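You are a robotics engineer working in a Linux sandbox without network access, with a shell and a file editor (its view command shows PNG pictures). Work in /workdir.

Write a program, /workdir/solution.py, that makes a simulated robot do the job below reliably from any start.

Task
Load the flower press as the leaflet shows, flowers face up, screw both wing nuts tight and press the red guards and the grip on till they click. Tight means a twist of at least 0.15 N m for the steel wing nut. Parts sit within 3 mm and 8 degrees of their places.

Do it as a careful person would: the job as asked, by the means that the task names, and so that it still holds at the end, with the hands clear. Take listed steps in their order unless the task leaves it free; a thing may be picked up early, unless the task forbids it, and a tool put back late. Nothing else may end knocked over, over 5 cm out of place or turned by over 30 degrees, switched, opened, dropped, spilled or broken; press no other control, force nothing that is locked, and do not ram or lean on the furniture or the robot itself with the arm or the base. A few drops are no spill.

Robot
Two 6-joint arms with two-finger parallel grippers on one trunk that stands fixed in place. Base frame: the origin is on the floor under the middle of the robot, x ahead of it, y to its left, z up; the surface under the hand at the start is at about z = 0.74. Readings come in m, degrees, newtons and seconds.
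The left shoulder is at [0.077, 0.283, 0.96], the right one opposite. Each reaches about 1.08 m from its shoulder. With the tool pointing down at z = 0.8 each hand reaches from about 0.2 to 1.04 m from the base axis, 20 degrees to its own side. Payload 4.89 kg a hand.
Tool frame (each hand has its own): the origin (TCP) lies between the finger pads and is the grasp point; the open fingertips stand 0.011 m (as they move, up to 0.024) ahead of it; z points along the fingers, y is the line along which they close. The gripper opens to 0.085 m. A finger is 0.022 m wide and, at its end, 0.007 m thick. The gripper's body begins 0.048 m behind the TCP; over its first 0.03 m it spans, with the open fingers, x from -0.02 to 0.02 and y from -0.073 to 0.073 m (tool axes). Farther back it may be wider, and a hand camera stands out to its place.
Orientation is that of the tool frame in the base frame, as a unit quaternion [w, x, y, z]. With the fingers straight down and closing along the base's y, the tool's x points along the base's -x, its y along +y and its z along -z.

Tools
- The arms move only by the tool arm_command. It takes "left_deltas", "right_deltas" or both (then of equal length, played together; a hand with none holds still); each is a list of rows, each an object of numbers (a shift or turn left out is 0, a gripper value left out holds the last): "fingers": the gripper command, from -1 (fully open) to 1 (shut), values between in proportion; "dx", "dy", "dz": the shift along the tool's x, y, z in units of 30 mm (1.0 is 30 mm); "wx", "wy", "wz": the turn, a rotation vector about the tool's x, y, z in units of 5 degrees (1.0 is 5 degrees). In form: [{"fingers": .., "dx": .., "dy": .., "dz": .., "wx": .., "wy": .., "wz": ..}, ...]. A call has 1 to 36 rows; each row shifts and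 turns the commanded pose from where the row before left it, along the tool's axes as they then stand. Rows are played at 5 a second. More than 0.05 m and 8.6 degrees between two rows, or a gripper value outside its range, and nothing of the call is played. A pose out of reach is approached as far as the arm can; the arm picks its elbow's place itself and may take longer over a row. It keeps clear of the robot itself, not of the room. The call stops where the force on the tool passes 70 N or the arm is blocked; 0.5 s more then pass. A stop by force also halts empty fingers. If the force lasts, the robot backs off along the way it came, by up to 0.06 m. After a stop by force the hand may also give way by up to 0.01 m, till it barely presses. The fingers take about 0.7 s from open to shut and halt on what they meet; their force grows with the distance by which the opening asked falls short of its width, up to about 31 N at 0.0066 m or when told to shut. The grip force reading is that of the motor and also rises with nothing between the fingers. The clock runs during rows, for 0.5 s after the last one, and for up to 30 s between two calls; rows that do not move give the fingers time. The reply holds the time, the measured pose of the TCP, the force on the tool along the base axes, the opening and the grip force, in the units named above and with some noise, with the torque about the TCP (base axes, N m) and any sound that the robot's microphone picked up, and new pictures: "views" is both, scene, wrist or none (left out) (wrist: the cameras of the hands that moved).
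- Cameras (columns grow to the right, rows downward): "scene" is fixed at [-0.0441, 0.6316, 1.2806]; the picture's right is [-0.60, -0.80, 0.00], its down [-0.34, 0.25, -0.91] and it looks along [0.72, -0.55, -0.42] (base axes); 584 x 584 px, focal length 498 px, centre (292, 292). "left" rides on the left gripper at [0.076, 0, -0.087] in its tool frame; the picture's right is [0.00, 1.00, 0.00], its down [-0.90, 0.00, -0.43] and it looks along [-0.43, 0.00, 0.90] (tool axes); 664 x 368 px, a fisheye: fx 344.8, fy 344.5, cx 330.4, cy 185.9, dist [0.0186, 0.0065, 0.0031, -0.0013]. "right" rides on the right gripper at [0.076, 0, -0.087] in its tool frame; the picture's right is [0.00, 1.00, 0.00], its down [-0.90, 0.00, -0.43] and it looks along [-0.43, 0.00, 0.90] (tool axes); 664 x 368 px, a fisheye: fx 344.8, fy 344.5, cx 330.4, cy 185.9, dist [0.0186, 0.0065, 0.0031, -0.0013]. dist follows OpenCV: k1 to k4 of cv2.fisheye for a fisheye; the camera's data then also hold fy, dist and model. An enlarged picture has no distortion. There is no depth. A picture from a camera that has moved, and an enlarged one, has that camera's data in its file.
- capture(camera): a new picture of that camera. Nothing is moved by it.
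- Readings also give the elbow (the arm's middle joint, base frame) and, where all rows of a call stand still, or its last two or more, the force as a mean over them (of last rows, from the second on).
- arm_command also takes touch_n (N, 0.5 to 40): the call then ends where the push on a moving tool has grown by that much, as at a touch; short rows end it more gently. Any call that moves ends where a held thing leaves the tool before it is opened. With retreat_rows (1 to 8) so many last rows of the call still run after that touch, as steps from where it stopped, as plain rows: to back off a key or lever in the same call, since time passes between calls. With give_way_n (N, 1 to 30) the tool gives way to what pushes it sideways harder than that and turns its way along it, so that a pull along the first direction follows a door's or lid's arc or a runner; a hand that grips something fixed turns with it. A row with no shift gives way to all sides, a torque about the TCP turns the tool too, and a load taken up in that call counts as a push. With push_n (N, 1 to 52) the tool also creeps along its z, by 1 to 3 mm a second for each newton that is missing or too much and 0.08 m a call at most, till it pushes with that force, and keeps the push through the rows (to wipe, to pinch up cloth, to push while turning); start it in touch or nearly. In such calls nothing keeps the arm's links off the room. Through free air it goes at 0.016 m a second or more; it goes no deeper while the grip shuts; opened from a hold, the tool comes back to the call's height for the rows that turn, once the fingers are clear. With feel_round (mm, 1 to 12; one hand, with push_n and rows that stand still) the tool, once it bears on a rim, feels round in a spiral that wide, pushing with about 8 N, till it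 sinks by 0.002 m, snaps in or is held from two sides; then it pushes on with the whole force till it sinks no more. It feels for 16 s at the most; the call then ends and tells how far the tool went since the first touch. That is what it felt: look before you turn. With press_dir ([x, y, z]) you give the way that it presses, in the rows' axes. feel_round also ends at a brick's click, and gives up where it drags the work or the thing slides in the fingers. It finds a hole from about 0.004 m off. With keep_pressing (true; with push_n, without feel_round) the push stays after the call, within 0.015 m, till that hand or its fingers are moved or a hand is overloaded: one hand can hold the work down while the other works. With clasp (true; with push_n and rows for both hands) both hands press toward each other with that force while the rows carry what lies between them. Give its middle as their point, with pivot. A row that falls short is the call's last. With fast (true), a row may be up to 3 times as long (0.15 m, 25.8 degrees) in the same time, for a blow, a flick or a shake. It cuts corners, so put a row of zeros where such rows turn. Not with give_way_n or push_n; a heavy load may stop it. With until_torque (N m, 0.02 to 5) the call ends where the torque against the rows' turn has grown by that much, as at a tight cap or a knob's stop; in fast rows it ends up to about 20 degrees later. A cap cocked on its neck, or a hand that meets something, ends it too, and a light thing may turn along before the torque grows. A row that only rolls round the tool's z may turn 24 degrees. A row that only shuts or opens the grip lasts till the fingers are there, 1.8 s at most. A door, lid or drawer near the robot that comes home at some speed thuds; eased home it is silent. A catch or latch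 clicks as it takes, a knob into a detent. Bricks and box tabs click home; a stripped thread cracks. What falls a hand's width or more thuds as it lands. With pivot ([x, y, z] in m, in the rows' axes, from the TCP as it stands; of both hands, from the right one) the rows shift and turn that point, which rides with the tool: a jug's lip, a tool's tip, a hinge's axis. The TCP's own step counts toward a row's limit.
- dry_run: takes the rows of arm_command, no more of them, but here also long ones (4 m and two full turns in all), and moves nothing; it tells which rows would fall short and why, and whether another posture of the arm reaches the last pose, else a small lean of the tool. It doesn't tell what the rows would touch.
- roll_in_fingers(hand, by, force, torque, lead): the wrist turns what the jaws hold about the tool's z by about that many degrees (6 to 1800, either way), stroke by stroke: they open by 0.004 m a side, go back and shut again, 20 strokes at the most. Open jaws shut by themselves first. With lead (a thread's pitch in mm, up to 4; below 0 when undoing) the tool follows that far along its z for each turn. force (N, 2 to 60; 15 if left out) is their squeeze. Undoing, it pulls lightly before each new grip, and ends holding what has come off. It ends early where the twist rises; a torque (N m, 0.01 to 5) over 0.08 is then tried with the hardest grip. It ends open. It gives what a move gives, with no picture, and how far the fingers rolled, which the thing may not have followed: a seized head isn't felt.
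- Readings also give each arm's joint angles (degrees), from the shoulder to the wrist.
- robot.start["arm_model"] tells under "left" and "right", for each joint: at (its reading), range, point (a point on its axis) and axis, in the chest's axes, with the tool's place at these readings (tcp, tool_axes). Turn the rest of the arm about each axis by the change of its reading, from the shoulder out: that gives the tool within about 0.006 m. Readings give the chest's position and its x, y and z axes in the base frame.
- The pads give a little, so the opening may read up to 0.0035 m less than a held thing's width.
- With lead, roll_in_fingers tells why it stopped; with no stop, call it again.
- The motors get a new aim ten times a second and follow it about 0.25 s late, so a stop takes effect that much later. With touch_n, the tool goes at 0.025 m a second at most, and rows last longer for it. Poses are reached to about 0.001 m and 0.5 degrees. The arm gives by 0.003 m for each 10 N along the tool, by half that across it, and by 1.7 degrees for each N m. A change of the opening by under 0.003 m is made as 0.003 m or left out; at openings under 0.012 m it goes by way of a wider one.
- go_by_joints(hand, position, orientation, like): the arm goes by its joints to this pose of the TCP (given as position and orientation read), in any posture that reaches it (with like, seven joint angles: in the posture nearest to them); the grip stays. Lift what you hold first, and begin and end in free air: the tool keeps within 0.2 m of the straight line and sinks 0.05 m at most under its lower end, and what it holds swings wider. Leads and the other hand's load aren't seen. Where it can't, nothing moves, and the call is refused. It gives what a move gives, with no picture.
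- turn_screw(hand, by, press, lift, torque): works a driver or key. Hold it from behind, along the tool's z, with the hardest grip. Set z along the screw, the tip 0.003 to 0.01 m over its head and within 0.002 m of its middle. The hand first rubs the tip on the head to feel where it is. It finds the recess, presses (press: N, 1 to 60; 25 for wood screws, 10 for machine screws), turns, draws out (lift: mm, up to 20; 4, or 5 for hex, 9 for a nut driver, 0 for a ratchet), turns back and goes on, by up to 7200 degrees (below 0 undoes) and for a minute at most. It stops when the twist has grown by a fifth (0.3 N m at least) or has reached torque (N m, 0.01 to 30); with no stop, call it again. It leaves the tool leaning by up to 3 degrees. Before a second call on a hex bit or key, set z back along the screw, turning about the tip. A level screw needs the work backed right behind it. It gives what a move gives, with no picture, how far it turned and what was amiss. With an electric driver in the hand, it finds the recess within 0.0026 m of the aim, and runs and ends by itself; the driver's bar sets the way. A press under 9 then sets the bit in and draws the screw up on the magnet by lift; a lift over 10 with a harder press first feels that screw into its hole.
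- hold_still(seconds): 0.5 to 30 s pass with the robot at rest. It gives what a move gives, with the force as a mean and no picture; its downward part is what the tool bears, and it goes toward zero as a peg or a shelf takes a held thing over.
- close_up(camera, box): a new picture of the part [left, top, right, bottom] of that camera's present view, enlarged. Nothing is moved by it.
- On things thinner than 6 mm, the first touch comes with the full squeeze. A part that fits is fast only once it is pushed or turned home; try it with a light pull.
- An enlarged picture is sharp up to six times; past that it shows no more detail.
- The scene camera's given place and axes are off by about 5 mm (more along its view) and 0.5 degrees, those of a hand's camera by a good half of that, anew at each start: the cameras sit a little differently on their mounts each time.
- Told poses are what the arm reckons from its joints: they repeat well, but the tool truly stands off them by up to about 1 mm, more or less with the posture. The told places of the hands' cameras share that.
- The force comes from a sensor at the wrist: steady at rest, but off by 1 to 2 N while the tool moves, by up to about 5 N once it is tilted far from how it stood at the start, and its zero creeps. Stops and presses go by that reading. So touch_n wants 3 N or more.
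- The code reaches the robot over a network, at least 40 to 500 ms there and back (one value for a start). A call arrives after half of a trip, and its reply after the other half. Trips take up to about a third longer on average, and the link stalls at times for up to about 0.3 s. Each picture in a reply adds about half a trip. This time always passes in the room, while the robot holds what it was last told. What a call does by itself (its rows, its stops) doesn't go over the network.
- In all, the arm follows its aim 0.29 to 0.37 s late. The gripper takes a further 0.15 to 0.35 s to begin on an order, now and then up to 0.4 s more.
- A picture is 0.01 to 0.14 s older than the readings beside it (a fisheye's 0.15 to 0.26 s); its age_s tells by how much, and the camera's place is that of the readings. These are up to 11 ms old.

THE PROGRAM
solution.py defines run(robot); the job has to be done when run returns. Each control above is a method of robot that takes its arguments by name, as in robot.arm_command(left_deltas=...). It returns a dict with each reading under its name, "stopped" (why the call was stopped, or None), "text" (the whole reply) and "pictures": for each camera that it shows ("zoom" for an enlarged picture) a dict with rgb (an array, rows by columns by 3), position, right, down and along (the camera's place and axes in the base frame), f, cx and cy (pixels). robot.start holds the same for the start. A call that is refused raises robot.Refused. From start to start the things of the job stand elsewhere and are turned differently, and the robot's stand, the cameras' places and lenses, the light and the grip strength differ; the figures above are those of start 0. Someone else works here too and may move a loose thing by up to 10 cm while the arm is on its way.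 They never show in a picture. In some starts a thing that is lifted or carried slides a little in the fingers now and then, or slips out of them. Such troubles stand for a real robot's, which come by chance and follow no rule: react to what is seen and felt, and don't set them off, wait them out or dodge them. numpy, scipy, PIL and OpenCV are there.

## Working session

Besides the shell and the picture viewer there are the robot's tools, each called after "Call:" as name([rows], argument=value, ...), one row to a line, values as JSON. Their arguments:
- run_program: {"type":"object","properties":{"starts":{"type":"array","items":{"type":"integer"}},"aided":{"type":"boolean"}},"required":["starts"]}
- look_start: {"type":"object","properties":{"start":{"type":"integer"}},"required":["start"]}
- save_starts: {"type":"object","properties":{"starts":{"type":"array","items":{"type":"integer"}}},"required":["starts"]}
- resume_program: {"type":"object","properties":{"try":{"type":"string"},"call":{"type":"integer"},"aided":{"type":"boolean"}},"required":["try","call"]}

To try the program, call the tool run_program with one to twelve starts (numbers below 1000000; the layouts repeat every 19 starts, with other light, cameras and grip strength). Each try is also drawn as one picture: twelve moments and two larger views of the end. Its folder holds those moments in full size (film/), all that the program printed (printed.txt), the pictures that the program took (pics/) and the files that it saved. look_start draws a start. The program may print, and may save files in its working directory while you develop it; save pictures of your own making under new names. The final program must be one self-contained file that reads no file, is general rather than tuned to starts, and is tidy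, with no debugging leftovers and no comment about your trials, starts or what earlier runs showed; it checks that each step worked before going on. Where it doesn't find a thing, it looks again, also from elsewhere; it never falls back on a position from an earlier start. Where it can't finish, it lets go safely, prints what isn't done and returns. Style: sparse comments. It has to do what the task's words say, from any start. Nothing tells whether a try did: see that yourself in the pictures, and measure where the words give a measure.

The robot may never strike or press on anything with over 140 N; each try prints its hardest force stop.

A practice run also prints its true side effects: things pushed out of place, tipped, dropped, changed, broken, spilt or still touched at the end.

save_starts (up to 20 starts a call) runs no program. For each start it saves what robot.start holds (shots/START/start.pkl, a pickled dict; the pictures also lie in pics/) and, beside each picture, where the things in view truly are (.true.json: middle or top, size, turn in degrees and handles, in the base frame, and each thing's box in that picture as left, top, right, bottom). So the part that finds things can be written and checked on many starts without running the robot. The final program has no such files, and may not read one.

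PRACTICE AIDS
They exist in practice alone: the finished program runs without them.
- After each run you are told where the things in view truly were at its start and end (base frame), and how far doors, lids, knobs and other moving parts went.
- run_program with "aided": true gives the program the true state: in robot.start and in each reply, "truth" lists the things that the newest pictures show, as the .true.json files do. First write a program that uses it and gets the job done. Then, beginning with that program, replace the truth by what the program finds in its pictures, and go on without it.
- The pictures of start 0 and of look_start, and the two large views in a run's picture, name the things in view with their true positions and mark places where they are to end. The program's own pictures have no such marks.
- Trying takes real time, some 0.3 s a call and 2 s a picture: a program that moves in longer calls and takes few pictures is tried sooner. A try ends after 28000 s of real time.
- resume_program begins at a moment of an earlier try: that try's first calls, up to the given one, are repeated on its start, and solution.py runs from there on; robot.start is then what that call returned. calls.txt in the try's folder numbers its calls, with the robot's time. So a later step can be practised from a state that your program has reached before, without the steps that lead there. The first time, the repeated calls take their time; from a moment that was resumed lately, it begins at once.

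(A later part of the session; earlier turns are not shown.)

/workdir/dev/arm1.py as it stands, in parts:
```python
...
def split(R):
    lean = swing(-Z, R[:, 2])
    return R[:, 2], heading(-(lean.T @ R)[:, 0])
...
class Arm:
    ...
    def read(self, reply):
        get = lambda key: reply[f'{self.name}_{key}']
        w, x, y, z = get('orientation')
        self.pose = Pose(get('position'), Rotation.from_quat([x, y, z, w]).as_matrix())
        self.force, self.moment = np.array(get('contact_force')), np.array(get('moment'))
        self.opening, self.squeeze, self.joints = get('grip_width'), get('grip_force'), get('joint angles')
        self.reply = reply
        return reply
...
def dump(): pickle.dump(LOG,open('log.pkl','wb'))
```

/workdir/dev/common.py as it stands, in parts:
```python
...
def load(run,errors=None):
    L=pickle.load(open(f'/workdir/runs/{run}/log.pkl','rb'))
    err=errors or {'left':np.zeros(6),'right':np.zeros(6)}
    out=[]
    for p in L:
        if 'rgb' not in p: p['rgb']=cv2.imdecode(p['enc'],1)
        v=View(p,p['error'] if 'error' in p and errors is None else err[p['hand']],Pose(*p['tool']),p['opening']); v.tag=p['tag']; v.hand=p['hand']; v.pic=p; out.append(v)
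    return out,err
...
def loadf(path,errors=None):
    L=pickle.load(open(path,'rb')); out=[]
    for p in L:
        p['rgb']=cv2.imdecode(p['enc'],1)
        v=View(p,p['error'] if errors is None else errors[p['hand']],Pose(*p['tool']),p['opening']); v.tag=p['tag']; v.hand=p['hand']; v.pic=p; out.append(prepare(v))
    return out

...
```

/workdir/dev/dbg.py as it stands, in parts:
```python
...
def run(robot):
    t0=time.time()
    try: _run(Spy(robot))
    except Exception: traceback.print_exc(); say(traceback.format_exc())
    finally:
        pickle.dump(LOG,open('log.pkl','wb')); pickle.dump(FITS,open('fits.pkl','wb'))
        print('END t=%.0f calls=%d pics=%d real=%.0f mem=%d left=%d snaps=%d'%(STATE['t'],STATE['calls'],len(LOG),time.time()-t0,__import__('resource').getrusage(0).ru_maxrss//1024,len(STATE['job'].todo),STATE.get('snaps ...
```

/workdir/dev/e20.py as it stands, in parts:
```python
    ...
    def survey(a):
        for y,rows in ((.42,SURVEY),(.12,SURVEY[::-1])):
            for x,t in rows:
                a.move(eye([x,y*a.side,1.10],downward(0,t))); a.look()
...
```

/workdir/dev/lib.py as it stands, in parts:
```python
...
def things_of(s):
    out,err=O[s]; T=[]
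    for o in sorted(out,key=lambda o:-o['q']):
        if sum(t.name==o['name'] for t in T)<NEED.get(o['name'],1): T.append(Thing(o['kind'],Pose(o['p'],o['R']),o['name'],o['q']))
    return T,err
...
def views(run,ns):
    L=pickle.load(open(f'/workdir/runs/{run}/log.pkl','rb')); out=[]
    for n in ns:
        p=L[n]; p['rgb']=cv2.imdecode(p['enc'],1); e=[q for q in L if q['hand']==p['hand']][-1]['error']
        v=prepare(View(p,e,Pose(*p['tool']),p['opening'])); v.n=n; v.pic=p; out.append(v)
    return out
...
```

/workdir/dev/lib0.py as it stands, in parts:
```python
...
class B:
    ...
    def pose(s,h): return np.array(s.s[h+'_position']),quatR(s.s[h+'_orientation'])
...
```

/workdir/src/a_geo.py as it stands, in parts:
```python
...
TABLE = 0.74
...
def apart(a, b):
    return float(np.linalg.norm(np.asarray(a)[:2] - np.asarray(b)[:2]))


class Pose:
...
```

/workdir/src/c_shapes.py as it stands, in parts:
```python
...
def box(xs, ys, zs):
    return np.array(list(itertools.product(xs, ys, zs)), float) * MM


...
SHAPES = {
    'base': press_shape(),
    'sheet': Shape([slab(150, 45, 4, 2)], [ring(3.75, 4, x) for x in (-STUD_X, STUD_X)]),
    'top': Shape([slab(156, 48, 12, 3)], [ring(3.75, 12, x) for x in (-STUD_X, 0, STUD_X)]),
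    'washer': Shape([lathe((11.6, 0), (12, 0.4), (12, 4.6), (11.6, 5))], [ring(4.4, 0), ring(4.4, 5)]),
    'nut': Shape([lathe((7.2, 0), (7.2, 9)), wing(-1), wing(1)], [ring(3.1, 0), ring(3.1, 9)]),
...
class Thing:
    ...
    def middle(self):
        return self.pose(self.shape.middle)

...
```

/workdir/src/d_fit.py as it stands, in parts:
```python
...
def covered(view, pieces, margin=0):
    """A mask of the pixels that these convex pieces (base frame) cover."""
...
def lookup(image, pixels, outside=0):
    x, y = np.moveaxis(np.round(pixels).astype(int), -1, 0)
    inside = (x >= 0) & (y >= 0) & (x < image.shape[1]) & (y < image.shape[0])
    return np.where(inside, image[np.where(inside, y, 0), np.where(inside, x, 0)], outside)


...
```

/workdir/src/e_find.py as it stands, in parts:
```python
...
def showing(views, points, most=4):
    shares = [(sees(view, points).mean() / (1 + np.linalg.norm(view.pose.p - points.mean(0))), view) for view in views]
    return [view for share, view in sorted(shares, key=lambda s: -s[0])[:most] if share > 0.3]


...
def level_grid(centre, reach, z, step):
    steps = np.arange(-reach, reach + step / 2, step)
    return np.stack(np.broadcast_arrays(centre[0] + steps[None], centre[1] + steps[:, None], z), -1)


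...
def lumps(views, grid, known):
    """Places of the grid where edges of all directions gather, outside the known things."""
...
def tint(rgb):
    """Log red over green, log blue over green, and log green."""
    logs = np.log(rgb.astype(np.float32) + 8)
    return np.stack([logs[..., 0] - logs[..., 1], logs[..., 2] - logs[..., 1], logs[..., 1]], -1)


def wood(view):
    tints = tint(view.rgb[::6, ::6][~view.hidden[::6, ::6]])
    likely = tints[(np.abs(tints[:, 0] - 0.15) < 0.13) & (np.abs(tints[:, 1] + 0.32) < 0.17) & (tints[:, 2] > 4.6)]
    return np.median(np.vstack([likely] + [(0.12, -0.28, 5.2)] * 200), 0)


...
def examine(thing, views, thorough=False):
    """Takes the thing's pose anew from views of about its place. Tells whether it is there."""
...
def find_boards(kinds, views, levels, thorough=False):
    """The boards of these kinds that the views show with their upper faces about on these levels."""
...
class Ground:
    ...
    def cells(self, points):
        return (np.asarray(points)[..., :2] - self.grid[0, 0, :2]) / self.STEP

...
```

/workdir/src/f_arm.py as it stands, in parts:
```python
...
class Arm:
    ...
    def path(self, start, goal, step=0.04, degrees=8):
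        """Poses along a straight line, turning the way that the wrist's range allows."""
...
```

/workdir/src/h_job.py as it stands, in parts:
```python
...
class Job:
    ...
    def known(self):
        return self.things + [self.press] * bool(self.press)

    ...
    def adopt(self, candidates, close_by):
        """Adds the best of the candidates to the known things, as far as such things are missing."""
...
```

View /workdir/pics/m16.png

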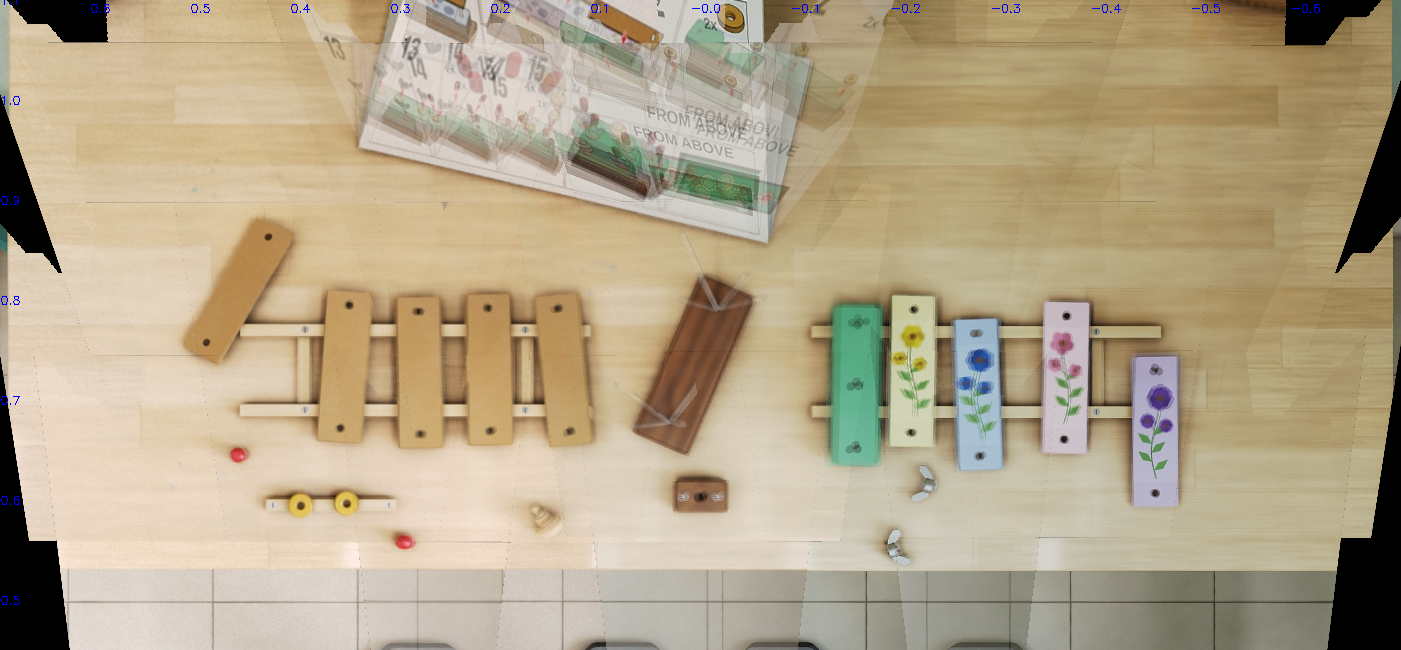

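View /workdir/pics/m.png

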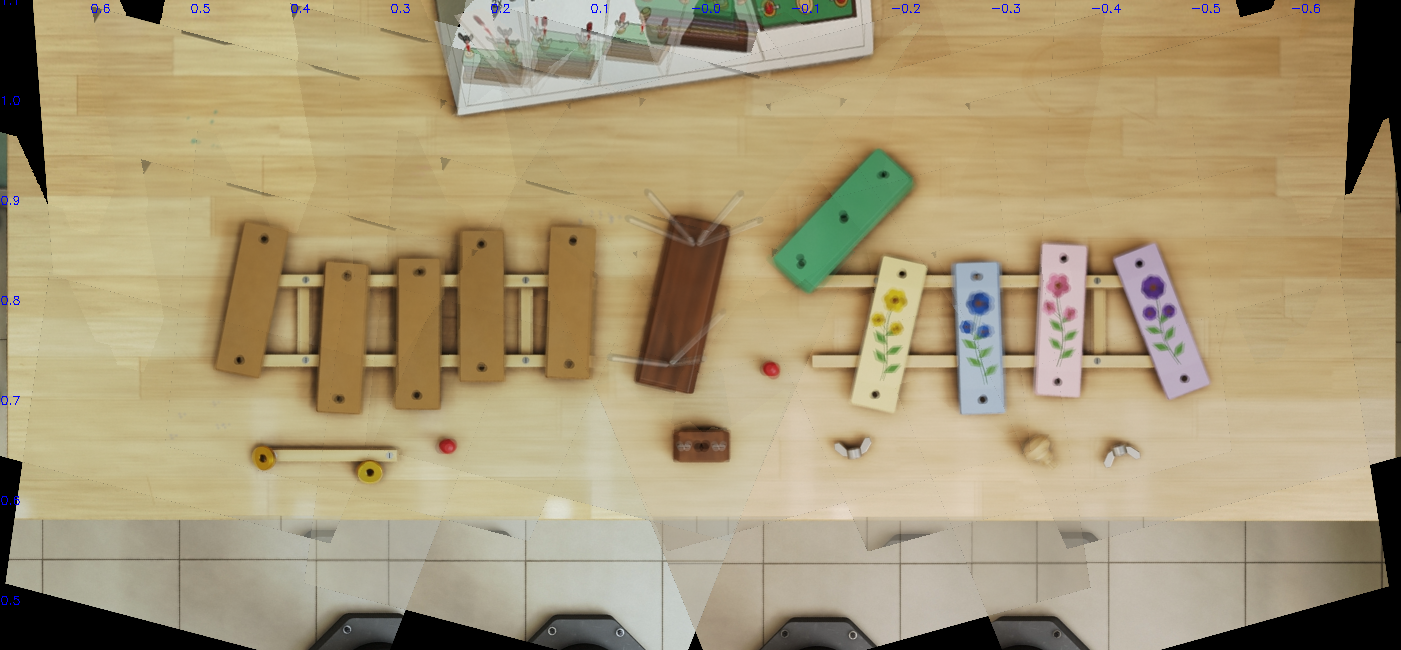

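```bash
cd /workdir; export OMP_NUM_THREADS=1; (python3 dev/s2.py 048_start1 1 14 28 nut .648 -.145; python3 dev/s2.py 048_start1 1 42 56 nut .648 -.145; python3 dev/s2.py 048_start1 1 56 70 nut .648 -.145) > /tmp/a.txt & (python3 dev/s2.py 048_start16 16 0 14 nut .553 -.193; python3 dev/s2.py 048_start16 16 0 14 guard .558 .298; python3 dev/s2.py 048_start16 16 0 14 grip .582 .155) > /tmp/b.txt; wait; cat /tmp/a.txt; echo; cat /tmp/b.txt; sed -n 28,50p runs/048_start1/log.txt | cut -c1-200
```

```text
63 [(9, array([ 0.65 , -0.152,  0.749]), True)]
34 [(3, array([ 0.65 , -0.152,  0.749]))]
[ 0.65  -0.152  0.749] [65, 64, 62] True 0.727709705585488 [ 642.72 -154.81  747.71] yaw 100.71 z [ 0.982  0.185 -0.027] True
    65 761 [-0.054  0.141 -0.131]
    64 1061 [-0.086  0.245  0.144]
    62 953 [-0.083  0.226  0.016]
[ 0.648 -0.145  0.749] [65, 64, 62] True 0.7087172621447271 [ 642.74 -154.9   747.85] yaw 100.85 z [ 0.982  0.187 -0.029] True
    65 765 [-0.054  0.142 -0.137]
    64 1073 [-0.087  0.245  0.144]
    62 955 [-0.083  0.224  0.016]
48 [(1, array([ 0.644, -0.142,  0.749]), True)]
26 [(0, array([ 0.644, -0.142,  0.749]))]
[ 0.644 -0.142  0.749] [225, 227, 228] False 0.7115788195845907 [ 638.61 -146.31  750.63] yaw 107.85 z [ 0.836  0.267 -0.479] False
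    225 1189 [ 0.003  0.033 -0.455]
    227 992 [-0.012  0.05  -0.557]
    228 881 [ 0.012  0.006 -0.405]
[ 0.648 -0.145  0.749] [225, 227, 228] False 0.7060416809717814 [ 638.61 -146.26  750.64] yaw 107.91 z [ 0.835  0.265 -0.481] False
    225 1182 [ 0.003  0.032 -0.455]
    227 995 [-0.014  0.05  -0.547]
    228 882 [ 0.011  0.004 -0.405]
51 [(8, array([ 0.644, -0.146,  0.749]), True)]
24 [(2, array([ 0.644, -0.146,  0.749]))]
[ 0.644 -0.146  0.749] [241, 242, 239] False 0.6972317455173913 [ 638.72 -146.26  751.21] yaw 108.96 z [ 0.828  0.259 -0.497] False
    241 858 [ 0.003  0.064 -0.49 ]
    242 694 [ 0.028  0.03  -0.358]
    239 475 [-0.016  0.078 -0.413]
[ 0.648 -0.145  0.749] [241, 242, 239] False 0.7065943608097002 [ 638.69 -146.43  750.72] yaw 108.54 z [ 0.835  0.274 -0.478] False
    241 853 [ 0.002  0.063 -0.49 ]
    242 694 [ 0.028  0.029 -0.358]
    239 492 [-0.016  0.08  -0.405]

76 [(6, array([ 0.552, -0.196,  0.749]), False)]
24 []
[ 0.553 -0.193  0.749] [21, 18, 20] True 0.667618110468974 [ 547.41 -187.55  747.81] yaw 20.90 z [ 0.356 -0.934  0.018] True
    21 757 [-0.12   0.272  0.142]
    18 141 [-0.126  0.284  0.354]
    20 174 [-0.152  0.299  0.214]
76 [(16, array([0.56 , 0.298, 0.749]), False)]
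24 []
[0.558 0.298 0.749] [0, 6, 3] True 0.7410994170404877 [557.84 296.3  740.2 ] yaw 0.04 z [ 0.01  -0.028  1.   ] True
    0 425 [ 0.755  0.228 -0.799]
    6 466 [ 0.803  0.293 -0.761]
    3 271 [ 0.886  0.123 -1.133]
76 [(2, array([0.588, 0.16 , 0.749]), True)]
24 [(1, array([0.588, 0.16 , 0.749]))]
[0.588 0.16  0.749] [6, 5, 3] False 0.5534389233379142 [594.66 166.69 754.54] yaw -53.06 z [-0.799 -0.601 -0.018] False
    6 1284 [-0.049  0.134  0.162]
    5 1895 [-0.054  0.127  0.165]
    3 2053 [-0.032  0.067  0.105]
[0.582 0.155 0.749] [6, 5, 3] False 0.5391174503126221 [594.65 166.71 754.54] yaw -52.96 z [-0.798 -0.602 -0.018] False
    6 1275 [-0.049  0.135  0.162]
    5 1893 [-0.054  0.127  0.16 ]
    3 2050 [-0.032  0.069  0.098]
 157.2 #66  = inspect True nut(638.8 -171.3 747.5 y57.6 t89.6) q0.72
 157.2 #66  > shove nut(638.8 -171.3 747.5 y57.6 t89.6) q0.72
 171.7 #71  STAGE expect [ 0.67 -0.14  0.75]
 171.7 #71  > look_for_lost
 191.3 #80   > search [v32,v33,v34,v35] [14]
 201.5 #84     ~ examine best_of [v36,v37] q0.70 d [-0.11 -0.39  1.17] rot [ 6.3 -1.4  1.9]
 201.5 #84    = inspect True nut(642.6 -154.8 748.2 y100.4 t87.8) q0.70
 201.5 #84   = things missing {}
 210.2 #88   ~ examine best_of [v38,v39] q0.73 d [-0.47  0.47  0.65] rot [1.6 0.9 0. ]
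 210.2 #88  = inspect True guard(765.0 -69.9 740.9 y0.0 t0.6) q0.73
 210.2 #88  > shove guard(765.0 -69.9 740.9 y0.0 t0.6) q0.73
 225.7 #93  STAGE expect [ 0.72 -0.07  0.75]
 225.7 #93  > look_for_lost
 245.2 #102   > search [v40,v41,v42,v43] [14,36,60,95]
 254.2 #106     ~ examine best_of [v44,v45] q0.72 d [ 0.16  0.08 -0.02] rot [ 0.8 -2.2 -0.1]
 254.2 #106    = inspect True guard(731.2 -70.5 740.2 y-0.2 t0.5) q0.72
 254.2 #106   = things missing {}
 262.4 #110   ~ examine best_of [v46,v47] q0.69 d [-0.08 -0.05  0.59] rot [-0.3  0.8  0.3]
 262.4 #110  = inspect True grip(606.1 -335.2 754.4 y112.4 t89.7) q0.69
 262.4 #110  > shove grip(606.1 -335.2 754.4 y112.4 t89.7) q0.69
 278.7 #115  STAGE expect [ 0.66 -0.33  0.75]
 278.7 #115  > look_for_lost
 298.2 #124   > search [v48,v49,v50,v51] [14]
```

```bash
cd /workdir; export OMP_NUM_THREADS=1; ls -d runs/03[9]* runs/04* | tr '\n' ' '; ls data; cat dev/truth.py; cat > dev/s3.py <<'E'
exec(open('/workdir/dev/lib.py').read())
import os
def tints_of(thing,views):
    out=[]
    for view in views:
        inside=covered(view,[thing.pose(piece) for piece in thing.shape.pieces])&~view.hidden
        inside=cv2.erode(inside.view(np.uint8),np.ones((3,3)))>0
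        if inside.sum()>20: out.append(np.median(tint(view.rgb[inside][::3]),0)-wood(view))
    return np.array(out)
def job(run):
    s=int(run.split('start')[1])%19
    if run.startswith('data'):
        T,err=things_of(s); V=[v for v in loadf(f'/workdir/data/{s}.pkl',err) if v.tag=='survey']
    else:
        L=pickle.load(open(f'/workdir/runs/{run}/log.pkl','rb')); ns=[i for i,p in enumerate(L) if p['tag']=='survey'][:14]; del L
        V=views(run,ns)
    j=Job(Fake); j.press=find_boards(['base'],V,[TABLE+.014])[0]; j.adopt(find_boards(['sheet','top'],V,[TABLE+.014]),False); j.ground.survey(V,j.known())
    spots=lumps(V,level_grid((0.75,0),0.68,TABLE+0.009,0.002),j.known())
    mid=np.median([t.middle[0] for t in j.known()]); out=[]; T=things_of(s)[0]
    for i,p in enumerate([p for p in spots if p[0]<mid or lookup(j.ground.table,j.ground.cells(p))]):
        seeing=showing(V,p+box((-15,15),(-15,15),(0,)),3)
        for kind in ('washer','nut','guard','grip'):
            thing=Thing(kind,Pose(p+Z*0.005*(kind=='grip')-SHAPES[kind].middle))
            if seeing:
                r=examine(thing,seeing); near=min(T,key=lambda t:apart(t.middle,thing.middle))
                out.append(dict(run=run,i=i,spot=p,kind=kind,q=thing.quality,ok=bool(r),m=thing.middle,tints=tints_of(thing,seeing),near=near.kind,d=apart(near.middle,thing.middle),table=bool(lookup(j.ground.table,j.ground.cells(p))),nv=len(seeing)))
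    print(run,len(out)//4,flush=True)
    return out
if __name__=='__main__':
    runs={}
    for r in sorted(os.listdir('/workdir/runs')):
        if r>='043' and os.path.exists(f'/workdir/runs/{r}/log.pkl') and os.path.getsize(f'/workdir/runs/{r}/log.pkl')>3e6: runs[r.split('start')[1]]=r
    R=mp.Pool(2).map(job,list(runs.values())+[f'data_start{s}' for s in range(19)],1)
    pickle.dump(sum(R,[]),open('/workdir/data/small.pkl','wb'))
E
timeout 570 python3 dev/s3.py 2>&1 | tr '\n' ';'
```

```text
runs/039_start11 runs/039_start14 runs/040_start14 runs/041_start14 runs/042_start14 runs/043_start0 runs/043_start10 runs/043_start13 runs/043_start17 runs/043_start2 runs/043_start3 runs/043_start4 runs/043_start5 runs/043_start6 runs/043_start7 runs/043_start8 runs/043_start9 runs/044_start0 runs/044_start2 runs/044_start3 runs/045_start0 runs/046_start10 runs/046_start3 runs/046_start4 runs/047_start0 runs/047_start12 runs/047_start15 runs/047_start3 runs/047_start5 runs/047_start7 runs/048_start1 runs/048_start16 runs/048_start17 runs/048_start18 runs/048_start2 runs/048_start9 0.pkl
1.pkl
10.pkl
11.pkl
12.pkl
13.pkl
14.pkl
15.pkl
16.pkl
17.pkl
18.pkl
2.pkl
3.pkl
4.pkl
5.pkl
6.pkl
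7.pkl
8.pkl
9.pkl
all.pkl
plates.pkl
small.pkl
tints.pkl
import json,numpy as np
def truth(s):
    seen={}
    for c in ['scene','left','right']:
        for t in json.load(open(f'/workdir/shots/{s}/pics/000_{c}.true.json'))['things']: seen[(t['name'],tuple(t['centre']))]=t
    return list(seen.values())
047_start0 48;043_start13 52;043_start6 45;043_start8 37;048_start2 43;048_start9 48;046_start3 39;046_start10 41;047_start12 40;046_start4 47;047_start15 31;047_start5 42;048_start1 38;047_start7 47;048_start17 38;048_start16 40;048_start18 34;data_start0 44;data_start1 35;data_start2 41;data_start3 39;data_start4 49;
```

```bash
cd /workdir; export OMP_NUM_THREADS=1; sed -i 's#data/small.pkl#data/small2.pkl#' dev/s3.py; python3 dev/s3.py > /tmp/s3.txt 2>&1; tail -3 /tmp/s3.txt
```

```text
Still running in the background as job /tmp/bash_jobs.1000/0f2b03e0ca01 (pid 1809).
```

```bash
cd /workdir; cat src/a_geo.py src/c_shapes.py src/d_fit.py
```

```text
"""Loads the flower press, tightens its wing nuts and presses on the guards and the grip."""
import copy
import itertools
from collections import Counter, namedtuple
from functools import cache, cached_property

import cv2
import numpy as np
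from scipy import ndimage
from scipy.spatial import ConvexHull
from scipy.spatial.distance import cdist
from scipy.spatial.transform import Rotation

MM = 0.001
X, Y, Z = np.eye(3)
TABLE = 0.74


def unit(v):
    v = np.asarray(v, float)
    return v / (np.linalg.norm(v, axis=-1, keepdims=True) + 1e-12)


def turn(axis, degrees):
    return Rotation.from_rotvec(unit(axis) * np.radians(degrees)).as_matrix()


def swing(a, b):
    """The shortest turn that takes direction a to direction b."""
    return turn(np.cross(a, b), angle(a, b))


def angle(a, b):
    return np.degrees(np.arccos(np.clip(unit(a) @ unit(b), -1, 1)))


def wrap(degrees, period=360):
    return (degrees + period / 2) % period - period / 2


def heading(v):
    return np.degrees(np.arctan2(v[1], v[0]))


def without(v, axis):
    """The direction of v without its part along this axis."""
    return unit(v - axis * (v @ axis))


def apart(a, b):
    return float(np.linalg.norm(np.asarray(a)[:2] - np.asarray(b)[:2]))


class Pose:
    def __init__(self, p=(0, 0, 0), R=None):
        self.p = np.array(p, float)
        self.R = np.eye(3) if R is None else np.array(R, float)

    def __mul__(self, other):
        return Pose(self(other.p), self.R @ other.R)

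    def __call__(self, points):
        return np.asarray(points, float) @ self.R.T + self.p

    def inverse(self):
        return Pose(-self.R.T @ self.p, self.R.T)

    def shifted(self, by):
        return Pose(self.p + by, self.R)

    def nudged(self, step):
        """Moved by three millimetre and three degree values along and about its own axes."""
        return self * Pose(np.asarray(step[:3]) * MM, Rotation.from_rotvec(np.radians(step[3:])).as_matrix())


def axes(y, z):
    return np.stack([np.cross(y, z), y, z], 1)


def downward(yaw=0.0, tilt=0.0):
    """Tool axes with the fingers down; a positive tilt swings them toward the camera's side."""
    return turn(Z, yaw) @ np.diag([-1.0, 1.0, -1.0]) @ turn(Y, tilt)


# ---------------------------------------------------------------- the parts (sizes in mm, z = 0 at each part's foot)

def ring(radius, z, x=0.0, n=28):
    t = np.linspace(0, 2 * np.pi, n, endpoint=False)
    return np.stack([x + radius * np.cos(t), radius * np.sin(t), np.full(n, float(z))], 1) * MM


def lathe(*profile, x=0.0):
    return np.vstack([ring(radius, z, x) for radius, z in profile])


def box(xs, ys, zs):
    return np.array(list(itertools.product(xs, ys, zs)), float) * MM


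def slab(length, width, height, corner):
    rounded = lathe((corner, 0), (corner, height))[::2]
    return np.vstack([rounded + offset for offset in box((corner - length / 2, length / 2 - corner),
                                                         (corner - width / 2, width / 2 - corner), (0,))])


def wing(side):
    outline = ((6.8, 2.4), (11.8, 4.3), (18.6, 12), (17.8, 17.7), (13.3, 17.7), (6.6, 9))
    return np.array([(side * x, y, z) for x, z in outline for y in (-1.8, 1.8)]) * MM


def skin(piece):
    """Points on a convex piece's surface, about 5 mm apart."""
    spans = [np.linspace(low, high, int((high - low) / MM / 5) + 2) for low, high in zip(piece.min(0), piece.max(0))]
    points, faces = box(*spans) / MM, ConvexHull(piece).equations
    outside = (points @ faces[:, :3].T + faces[:, 3]).max(1)
    return np.vstack([points[(outside < 0.3 * MM) & (outside > -2.5 * MM)], piece[::max(1, len(piece) // 25)]])


class Shape:
    """Convex pieces whose joint outline is seen, rims on its faces, screens that hide them, and further shapes."""

    def __init__(self, pieces, rims=(), screens=(), extras=()):
        self.pieces, self.rims, self.screens, self.extras = list(pieces), list(rims), list(screens), list(extras)
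        self.points = np.vstack(self.pieces)
        self.size = np.ptp(self.points, axis=0)
        self.middle = (self.points.min(0) + self.points.max(0)) / 2

    @cached_property
    def cloud(self):
        return np.vstack([skin(piece) for piece in self.pieces + self.screens])

    def behind(self, screens):
        return Shape(self.pieces, self.rims, self.screens + list(screens), self.extras)


STUD_X, STUD_TOP, BASE_TOP, SHEET, STACK_TOP = 61, 100, 16, 3.96, 63.6
BOARDS = ('sheet', 'top', 'base')


def stud(foot, x=0.0):
    return Shape([lathe((2.85, foot), (2.85, STUD_TOP - 1.2), (1.8, STUD_TOP), x=x)], [ring(1.8, STUD_TOP, x)])


def press_shape(parts=()):
    """The press with these parts, whose poses are given in its frame."""
    level = BASE_TOP + sum(SHEET if part.kind == 'sheet' else 12 for part in parts if part.kind in BOARDS)
    fittings = [piece for part in parts if part.kind not in BOARDS for piece in part.pieces()]
    studs = [stud(level, x) for x in (-STUD_X, STUD_X)]
    screens = [s.points for s in studs] + fittings
    extras = [s.behind(fittings) for s in studs]
    extras += [Shape(part.pieces(), map(part.pose, part.shape.rims), screens) for part in parts if part.kind == 'top']
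    board = np.vstack([slab(170, 56, BASE_TOP - 1.5, 2), slab(167.5, 53.5, BASE_TOP, 2)])
    stack = [slab(157, 48.5, level, 2) if level > 60 else slab(151, 46.5, level, 2)] * bool(parts)
    return Shape([board], screens=stack + screens, extras=extras)


SHAPES = {
    'base': press_shape(),
    'sheet': Shape([slab(150, 45, 4, 2)], [ring(3.75, 4, x) for x in (-STUD_X, STUD_X)]),
    'top': Shape([slab(156, 48, 12, 3)], [ring(3.75, 12, x) for x in (-STUD_X, 0, STUD_X)]),
    'washer': Shape([lathe((11.6, 0), (12, 0.4), (12, 4.6), (11.6, 5))], [ring(4.4, 0), ring(4.4, 5)]),
    'nut': Shape([lathe((7.2, 0), (7.2, 9)), wing(-1), wing(1)], [ring(3.1, 0), ring(3.1, 9)]),
    'guard': Shape([lathe((7, 0), (7, 13), (4, 16))], [ring(4, 16), ring(3, 0)]),
    'grip': Shape([lathe((3, 0), (3.9, 1), (3.9, 10)), lathe((8, 10), (8, 18.2)),
                   lathe((8, 18.2), (14, 22.2), (14, 30), (9.3, 35))], [ring(9.3, 35)]),
}
SHAPES['head'] = Shape(SHAPES['grip'].pieces[1:], SHAPES['grip'].rims)


class Thing:
    def __init__(self, kind, pose, name=None, quality=0.0):
        self.kind, self.pose, self.name, self.quality = kind, pose, name or kind, quality
        self.shape, self.step = SHAPES[kind], None

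    @property
    def middle(self):
        return self.pose(self.shape.middle)

    def at(self, pose):
        other = copy.copy(self)
        other.pose = pose
        return other

    def pieces(self):
        return [self.pose(piece) for piece in self.shape.pieces + self.shape.screens]

    def cloud(self):
        return self.pose(self.shape.cloud)


def finger_reach(opening):
    """How far the fingertips stand ahead of the TCP."""
    return 0.011 + 0.0572 * (np.sqrt(1 - ((opening / 2 - 0.0052) / 0.0572) ** 2) - 0.758)


# The hand as boxes: x range, y range and z range in the tool frame.
BODY = np.array([((-20, 20), (-42, 42), (-99, -47)), ((-40, 40), (-40, 40), (-300, -98)), ((-54, -29), (-14, 14), (-118, -80)),
                 ((38, 70), (-8, 8), (-124, -100)), ((62, 98), (-14, 14), (-113, -79))], float)


def finger_boxes(opening):
    half, tip, boxes = opening / 2 / MM, finger_reach(opening) / MM, []
    for s in (-1, 1):
        boxes += [((-11, 11), sorted((s * half, s * (half + 7.5))), (tip - 38, tip)),
                  ((-9, 9), sorted((s * half, s * (half + 14))), (tip - 38, tip - 7)),
                  ((-14, 14), sorted((s * half, s * (half + 31))), (-75, tip - 36)),
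                  ((-14, 14), sorted((s * 40, s * (63 + half / 4))), (-82, -50))]
    return np.array(boxes)


def gripper_boxes(opening):
    return np.vstack([BODY, finger_boxes(opening)])


# ---------------------------------------------------------------- fitting a shape to the edges in pictures

def covered(view, pieces, margin=0):
    """A mask of the pixels that these convex pieces (base frame) cover."""
    mask = np.zeros(view.rgb.shape[:2], np.uint8)
    camera = view.pose
    for piece in pieces:
        piece = piece[(piece - camera.p) @ camera.R[:, 2] > 0.005]
        if len(piece) > 2:
            pixels = np.clip(view.project(piece), -9000, 9000)
            cv2.fillConvexPoly(mask, cv2.convexHull(np.round(pixels * 8).astype(np.int32)), 1, shift=3)
    if margin:
        mask = ndimage.maximum_filter(mask, 2 * int(margin) + 1)
    return mask > 0


def lookup(image, pixels, outside=0):
    x, y = np.moveaxis(np.round(pixels).astype(int), -1, 0)
    inside = (x >= 0) & (y >= 0) & (x < image.shape[1]) & (y < image.shape[0])
    return np.where(inside, image[np.where(inside, y, 0), np.where(inside, x, 0)], outside)


def prepare(view):
    """Adds to a view its smoothed picture and the mask of what the hand hides."""
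    fingers = [view.tool(box(*b)) for b in finger_boxes(view.opening)]
    view.hidden = covered(view, fingers, max(3, view.f * 0.008))
    view.smooth = cv2.GaussianBlur(np.sqrt(view.rgb.astype(np.float32) + 8) * 16, (0, 0), 0.9)
    view.channels = None
    return view


def masked(view, thing):
    other = copy.copy(view)
    other.hidden = view.hidden | covered(view, thing.pieces(), max(3, view.f * 0.008))
    return other


def hull(piece, pose, view):
    pixels = view.project(pose(piece)).astype(np.float32)
    order = cv2.convexHull(pixels, returnPoints=False)[:, 0]
    return piece[order], pixels[order]


def within(polygon, pixels, margin):
    sides = np.roll(polygon, -1, 0) - polygon
    inward = unit(sides[:, ::-1] * [-1, 1])
    return (np.einsum('psk,sk->ps', pixels[:, None] - polygon, inward) > -margin).all(1)


def outline(shape, pose, view, samples=260):
    """Points (part frame) on the visible outline and rims, with their normals in the picture."""
    solids = [hull(piece, pose, view) for piece in shape.pieces]
    screens = [hull(piece, pose, view)[1] for piece in shape.screens]
    eye = pose.inverse()(view.pose.p)
    loops = solids + [(rim, view.project(pose(rim))) for rim in shape.rims
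                      if unit(eye - rim[0])[2] * np.sign(rim[0, 2] - shape.middle[2] + 1e-6) > 0.15]
    lengths = [np.linalg.norm(np.roll(pixels, -1, 0) - pixels, axis=1) for _, pixels in loops]
    spacing = sum(map(np.sum, lengths)) / samples
    found = [outline(extra, pose, view, samples // 3) for extra in shape.extras]
    for i, ((corners, pixels), length) in enumerate(zip(loops, lengths)):
        ends, solid = np.cumsum(length), i < len(solids)
        along = np.arange(0, ends[-1], max(1.5, spacing if solid else spacing / 3))
        k = np.searchsorted(ends, along, side='right')
        after = (k + 1) % len(corners)
        share = 1 - (ends[k] - along) / (length[k] + 1e-9)
        points = corners[k] + share[:, None] * (corners[after] - corners[k])
        seen = view.project(pose(points))
        keep = ~lookup(view.hidden, seen, True)
        for other in screens + [polygon for j, (_, polygon) in enumerate(solids) if solid and j != i]:
            keep &= ~within(other, seen, 1.5)
        found.append((points[keep], unit((pixels[after] - pixels[k])[:, ::-1] * [1, -1])[keep]))
    return tuple(map(np.vstack, zip(*found)))


def find_edges(view, pixels, normals, reach):
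    """For each point: where along its normal, within reach pixels, the best edge lies, and its strength."""
    stride = max(0.5, reach / 12)
    offsets = np.arange(-reach - 3 * stride, reach + 3.1 * stride, stride)
    profile = 0
    for side in (-1.5, 0, 1.5):
        at = pixels[:, None] + normals[:, None] * offsets[:, None] + (normals[:, ::-1] * [side, -side])[:, None]
        profile = profile + cv2.remap(view.smooth, at.astype(np.float32), None, cv2.INTER_LINEAR,
                                      borderMode=cv2.BORDER_REPLICATE) / 3
    slope = ndimage.gaussian_filter1d(profile, 0.8, axis=1, order=1) / stride
    grey = slope.mean(2, keepdims=True)
    slope = np.sqrt(grey[..., 0] ** 2 + 3 * np.sum((slope - grey) ** 2, 2))
    peaks = (slope[:, 1:-1] >= slope[:, :-2]) & (slope[:, 1:-1] > slope[:, 2:])
    merit = np.sqrt(slope[:, 1:-1]) * peaks * np.exp(-0.5 * (offsets[1:-1] / reach) ** 2)
    k, rows = merit.argmax(1) + 1, np.arange(len(pixels))
    a, b, c = slope[rows, k - 1], slope[rows, k], slope[rows, k + 1]
    shift = np.clip(0.5 * (a - c) / np.minimum(a - 2 * b + c, -1e-6), -0.5, 0.5)
    return offsets[k] + shift * stride, b * peaks[rows, k - 1]


def edge_marks(shape, pose, view, reach):
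    """Outline points, their normals, the edges found within reach (m), and pixels per metre."""
    points, normals = outline(shape, pose, view)
    if len(points) < 8:
        return None
    pixels = view.project(pose(points))
    scale = view.f / max(0.02, np.mean((pose(points) - view.pose.p) @ view.pose.R[:, 2]))
    offset, strength = find_edges(view, pixels, normals, max(2.0, reach * scale))
    return points, normals, pixels + normals * offset[:, None], np.minimum(1, strength / 2), scale


def misfit(marks, pose, view):
    points, normals, edges, weight, scale = marks
    return np.sum((view.project(pose(points)) - edges) * normals, 1) / scale


def improve(errors, strength, step):
    """One robust Gauss-Newton step; the unknowns are in units of how far they may be off."""
    slopes = np.stack([errors(step + 0.01 * e) for e in np.eye(len(step))], 1)
    now = errors(step)
    slopes, change = (slopes - now[:, None]) / 0.01, np.zeros(len(step))
    for _ in range(6):
        weighted = slopes.T * (0.1 * strength / (1 + (now + slopes @ change) ** 2) ** 2)
        change = -np.linalg.solve(weighted @ slopes + np.eye(len(step)), weighted @ now + step)
    return step + change


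def pivot_of(shape, pose, frame):
    pose = Pose(pose.p, Rotation.from_matrix(pose.R).as_matrix())
    pivot = Pose(pose(shape.middle), pose.R if frame is None else frame)
    return pivot, pivot.inverse() * pose


def fit(shape, pose, views, freedom, reaches=(4, 2.5, 1.5, 1, 0.6), frame=None):
    """The pose that best lays the shape on the edges, and the share of its outline that lies on one.

    freedom: how far the first pose may be off, in mm along and degrees about the part's or the frame's axes.
    """
    (pivot, inner), step = pivot_of(shape, pose, frame), np.zeros(6)
    place = lambda step: pivot.nudged(step * freedom) * inner
    for reach in np.array(reaches) * MM:
        found = [(m, v) for v in views for m in [edge_marks(shape, place(step), v, reach)] if m]
        if not found:
            return pose, 0.0
        errors = lambda s: np.concatenate([misfit(m, p, v) for p in [place(s)] for m, v in found]) / (0.35 * reach)
        step = improve(errors, np.concatenate([m[3] for m, _ in found]), step)
    return place(step), agreement(shape, place(step), views)


def agreement(shape, pose, views):
    hits = []
    for view in views:
        marks = edge_marks(shape, pose, view, 2.5 * MM)
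        if marks:
            near = np.abs(misfit(marks, pose, view)) < max(0.5 * MM, 1 / marks[4])
            hits.append(near * marks[3])
    return float(np.concatenate(hits).mean()) if hits else 0.0
```

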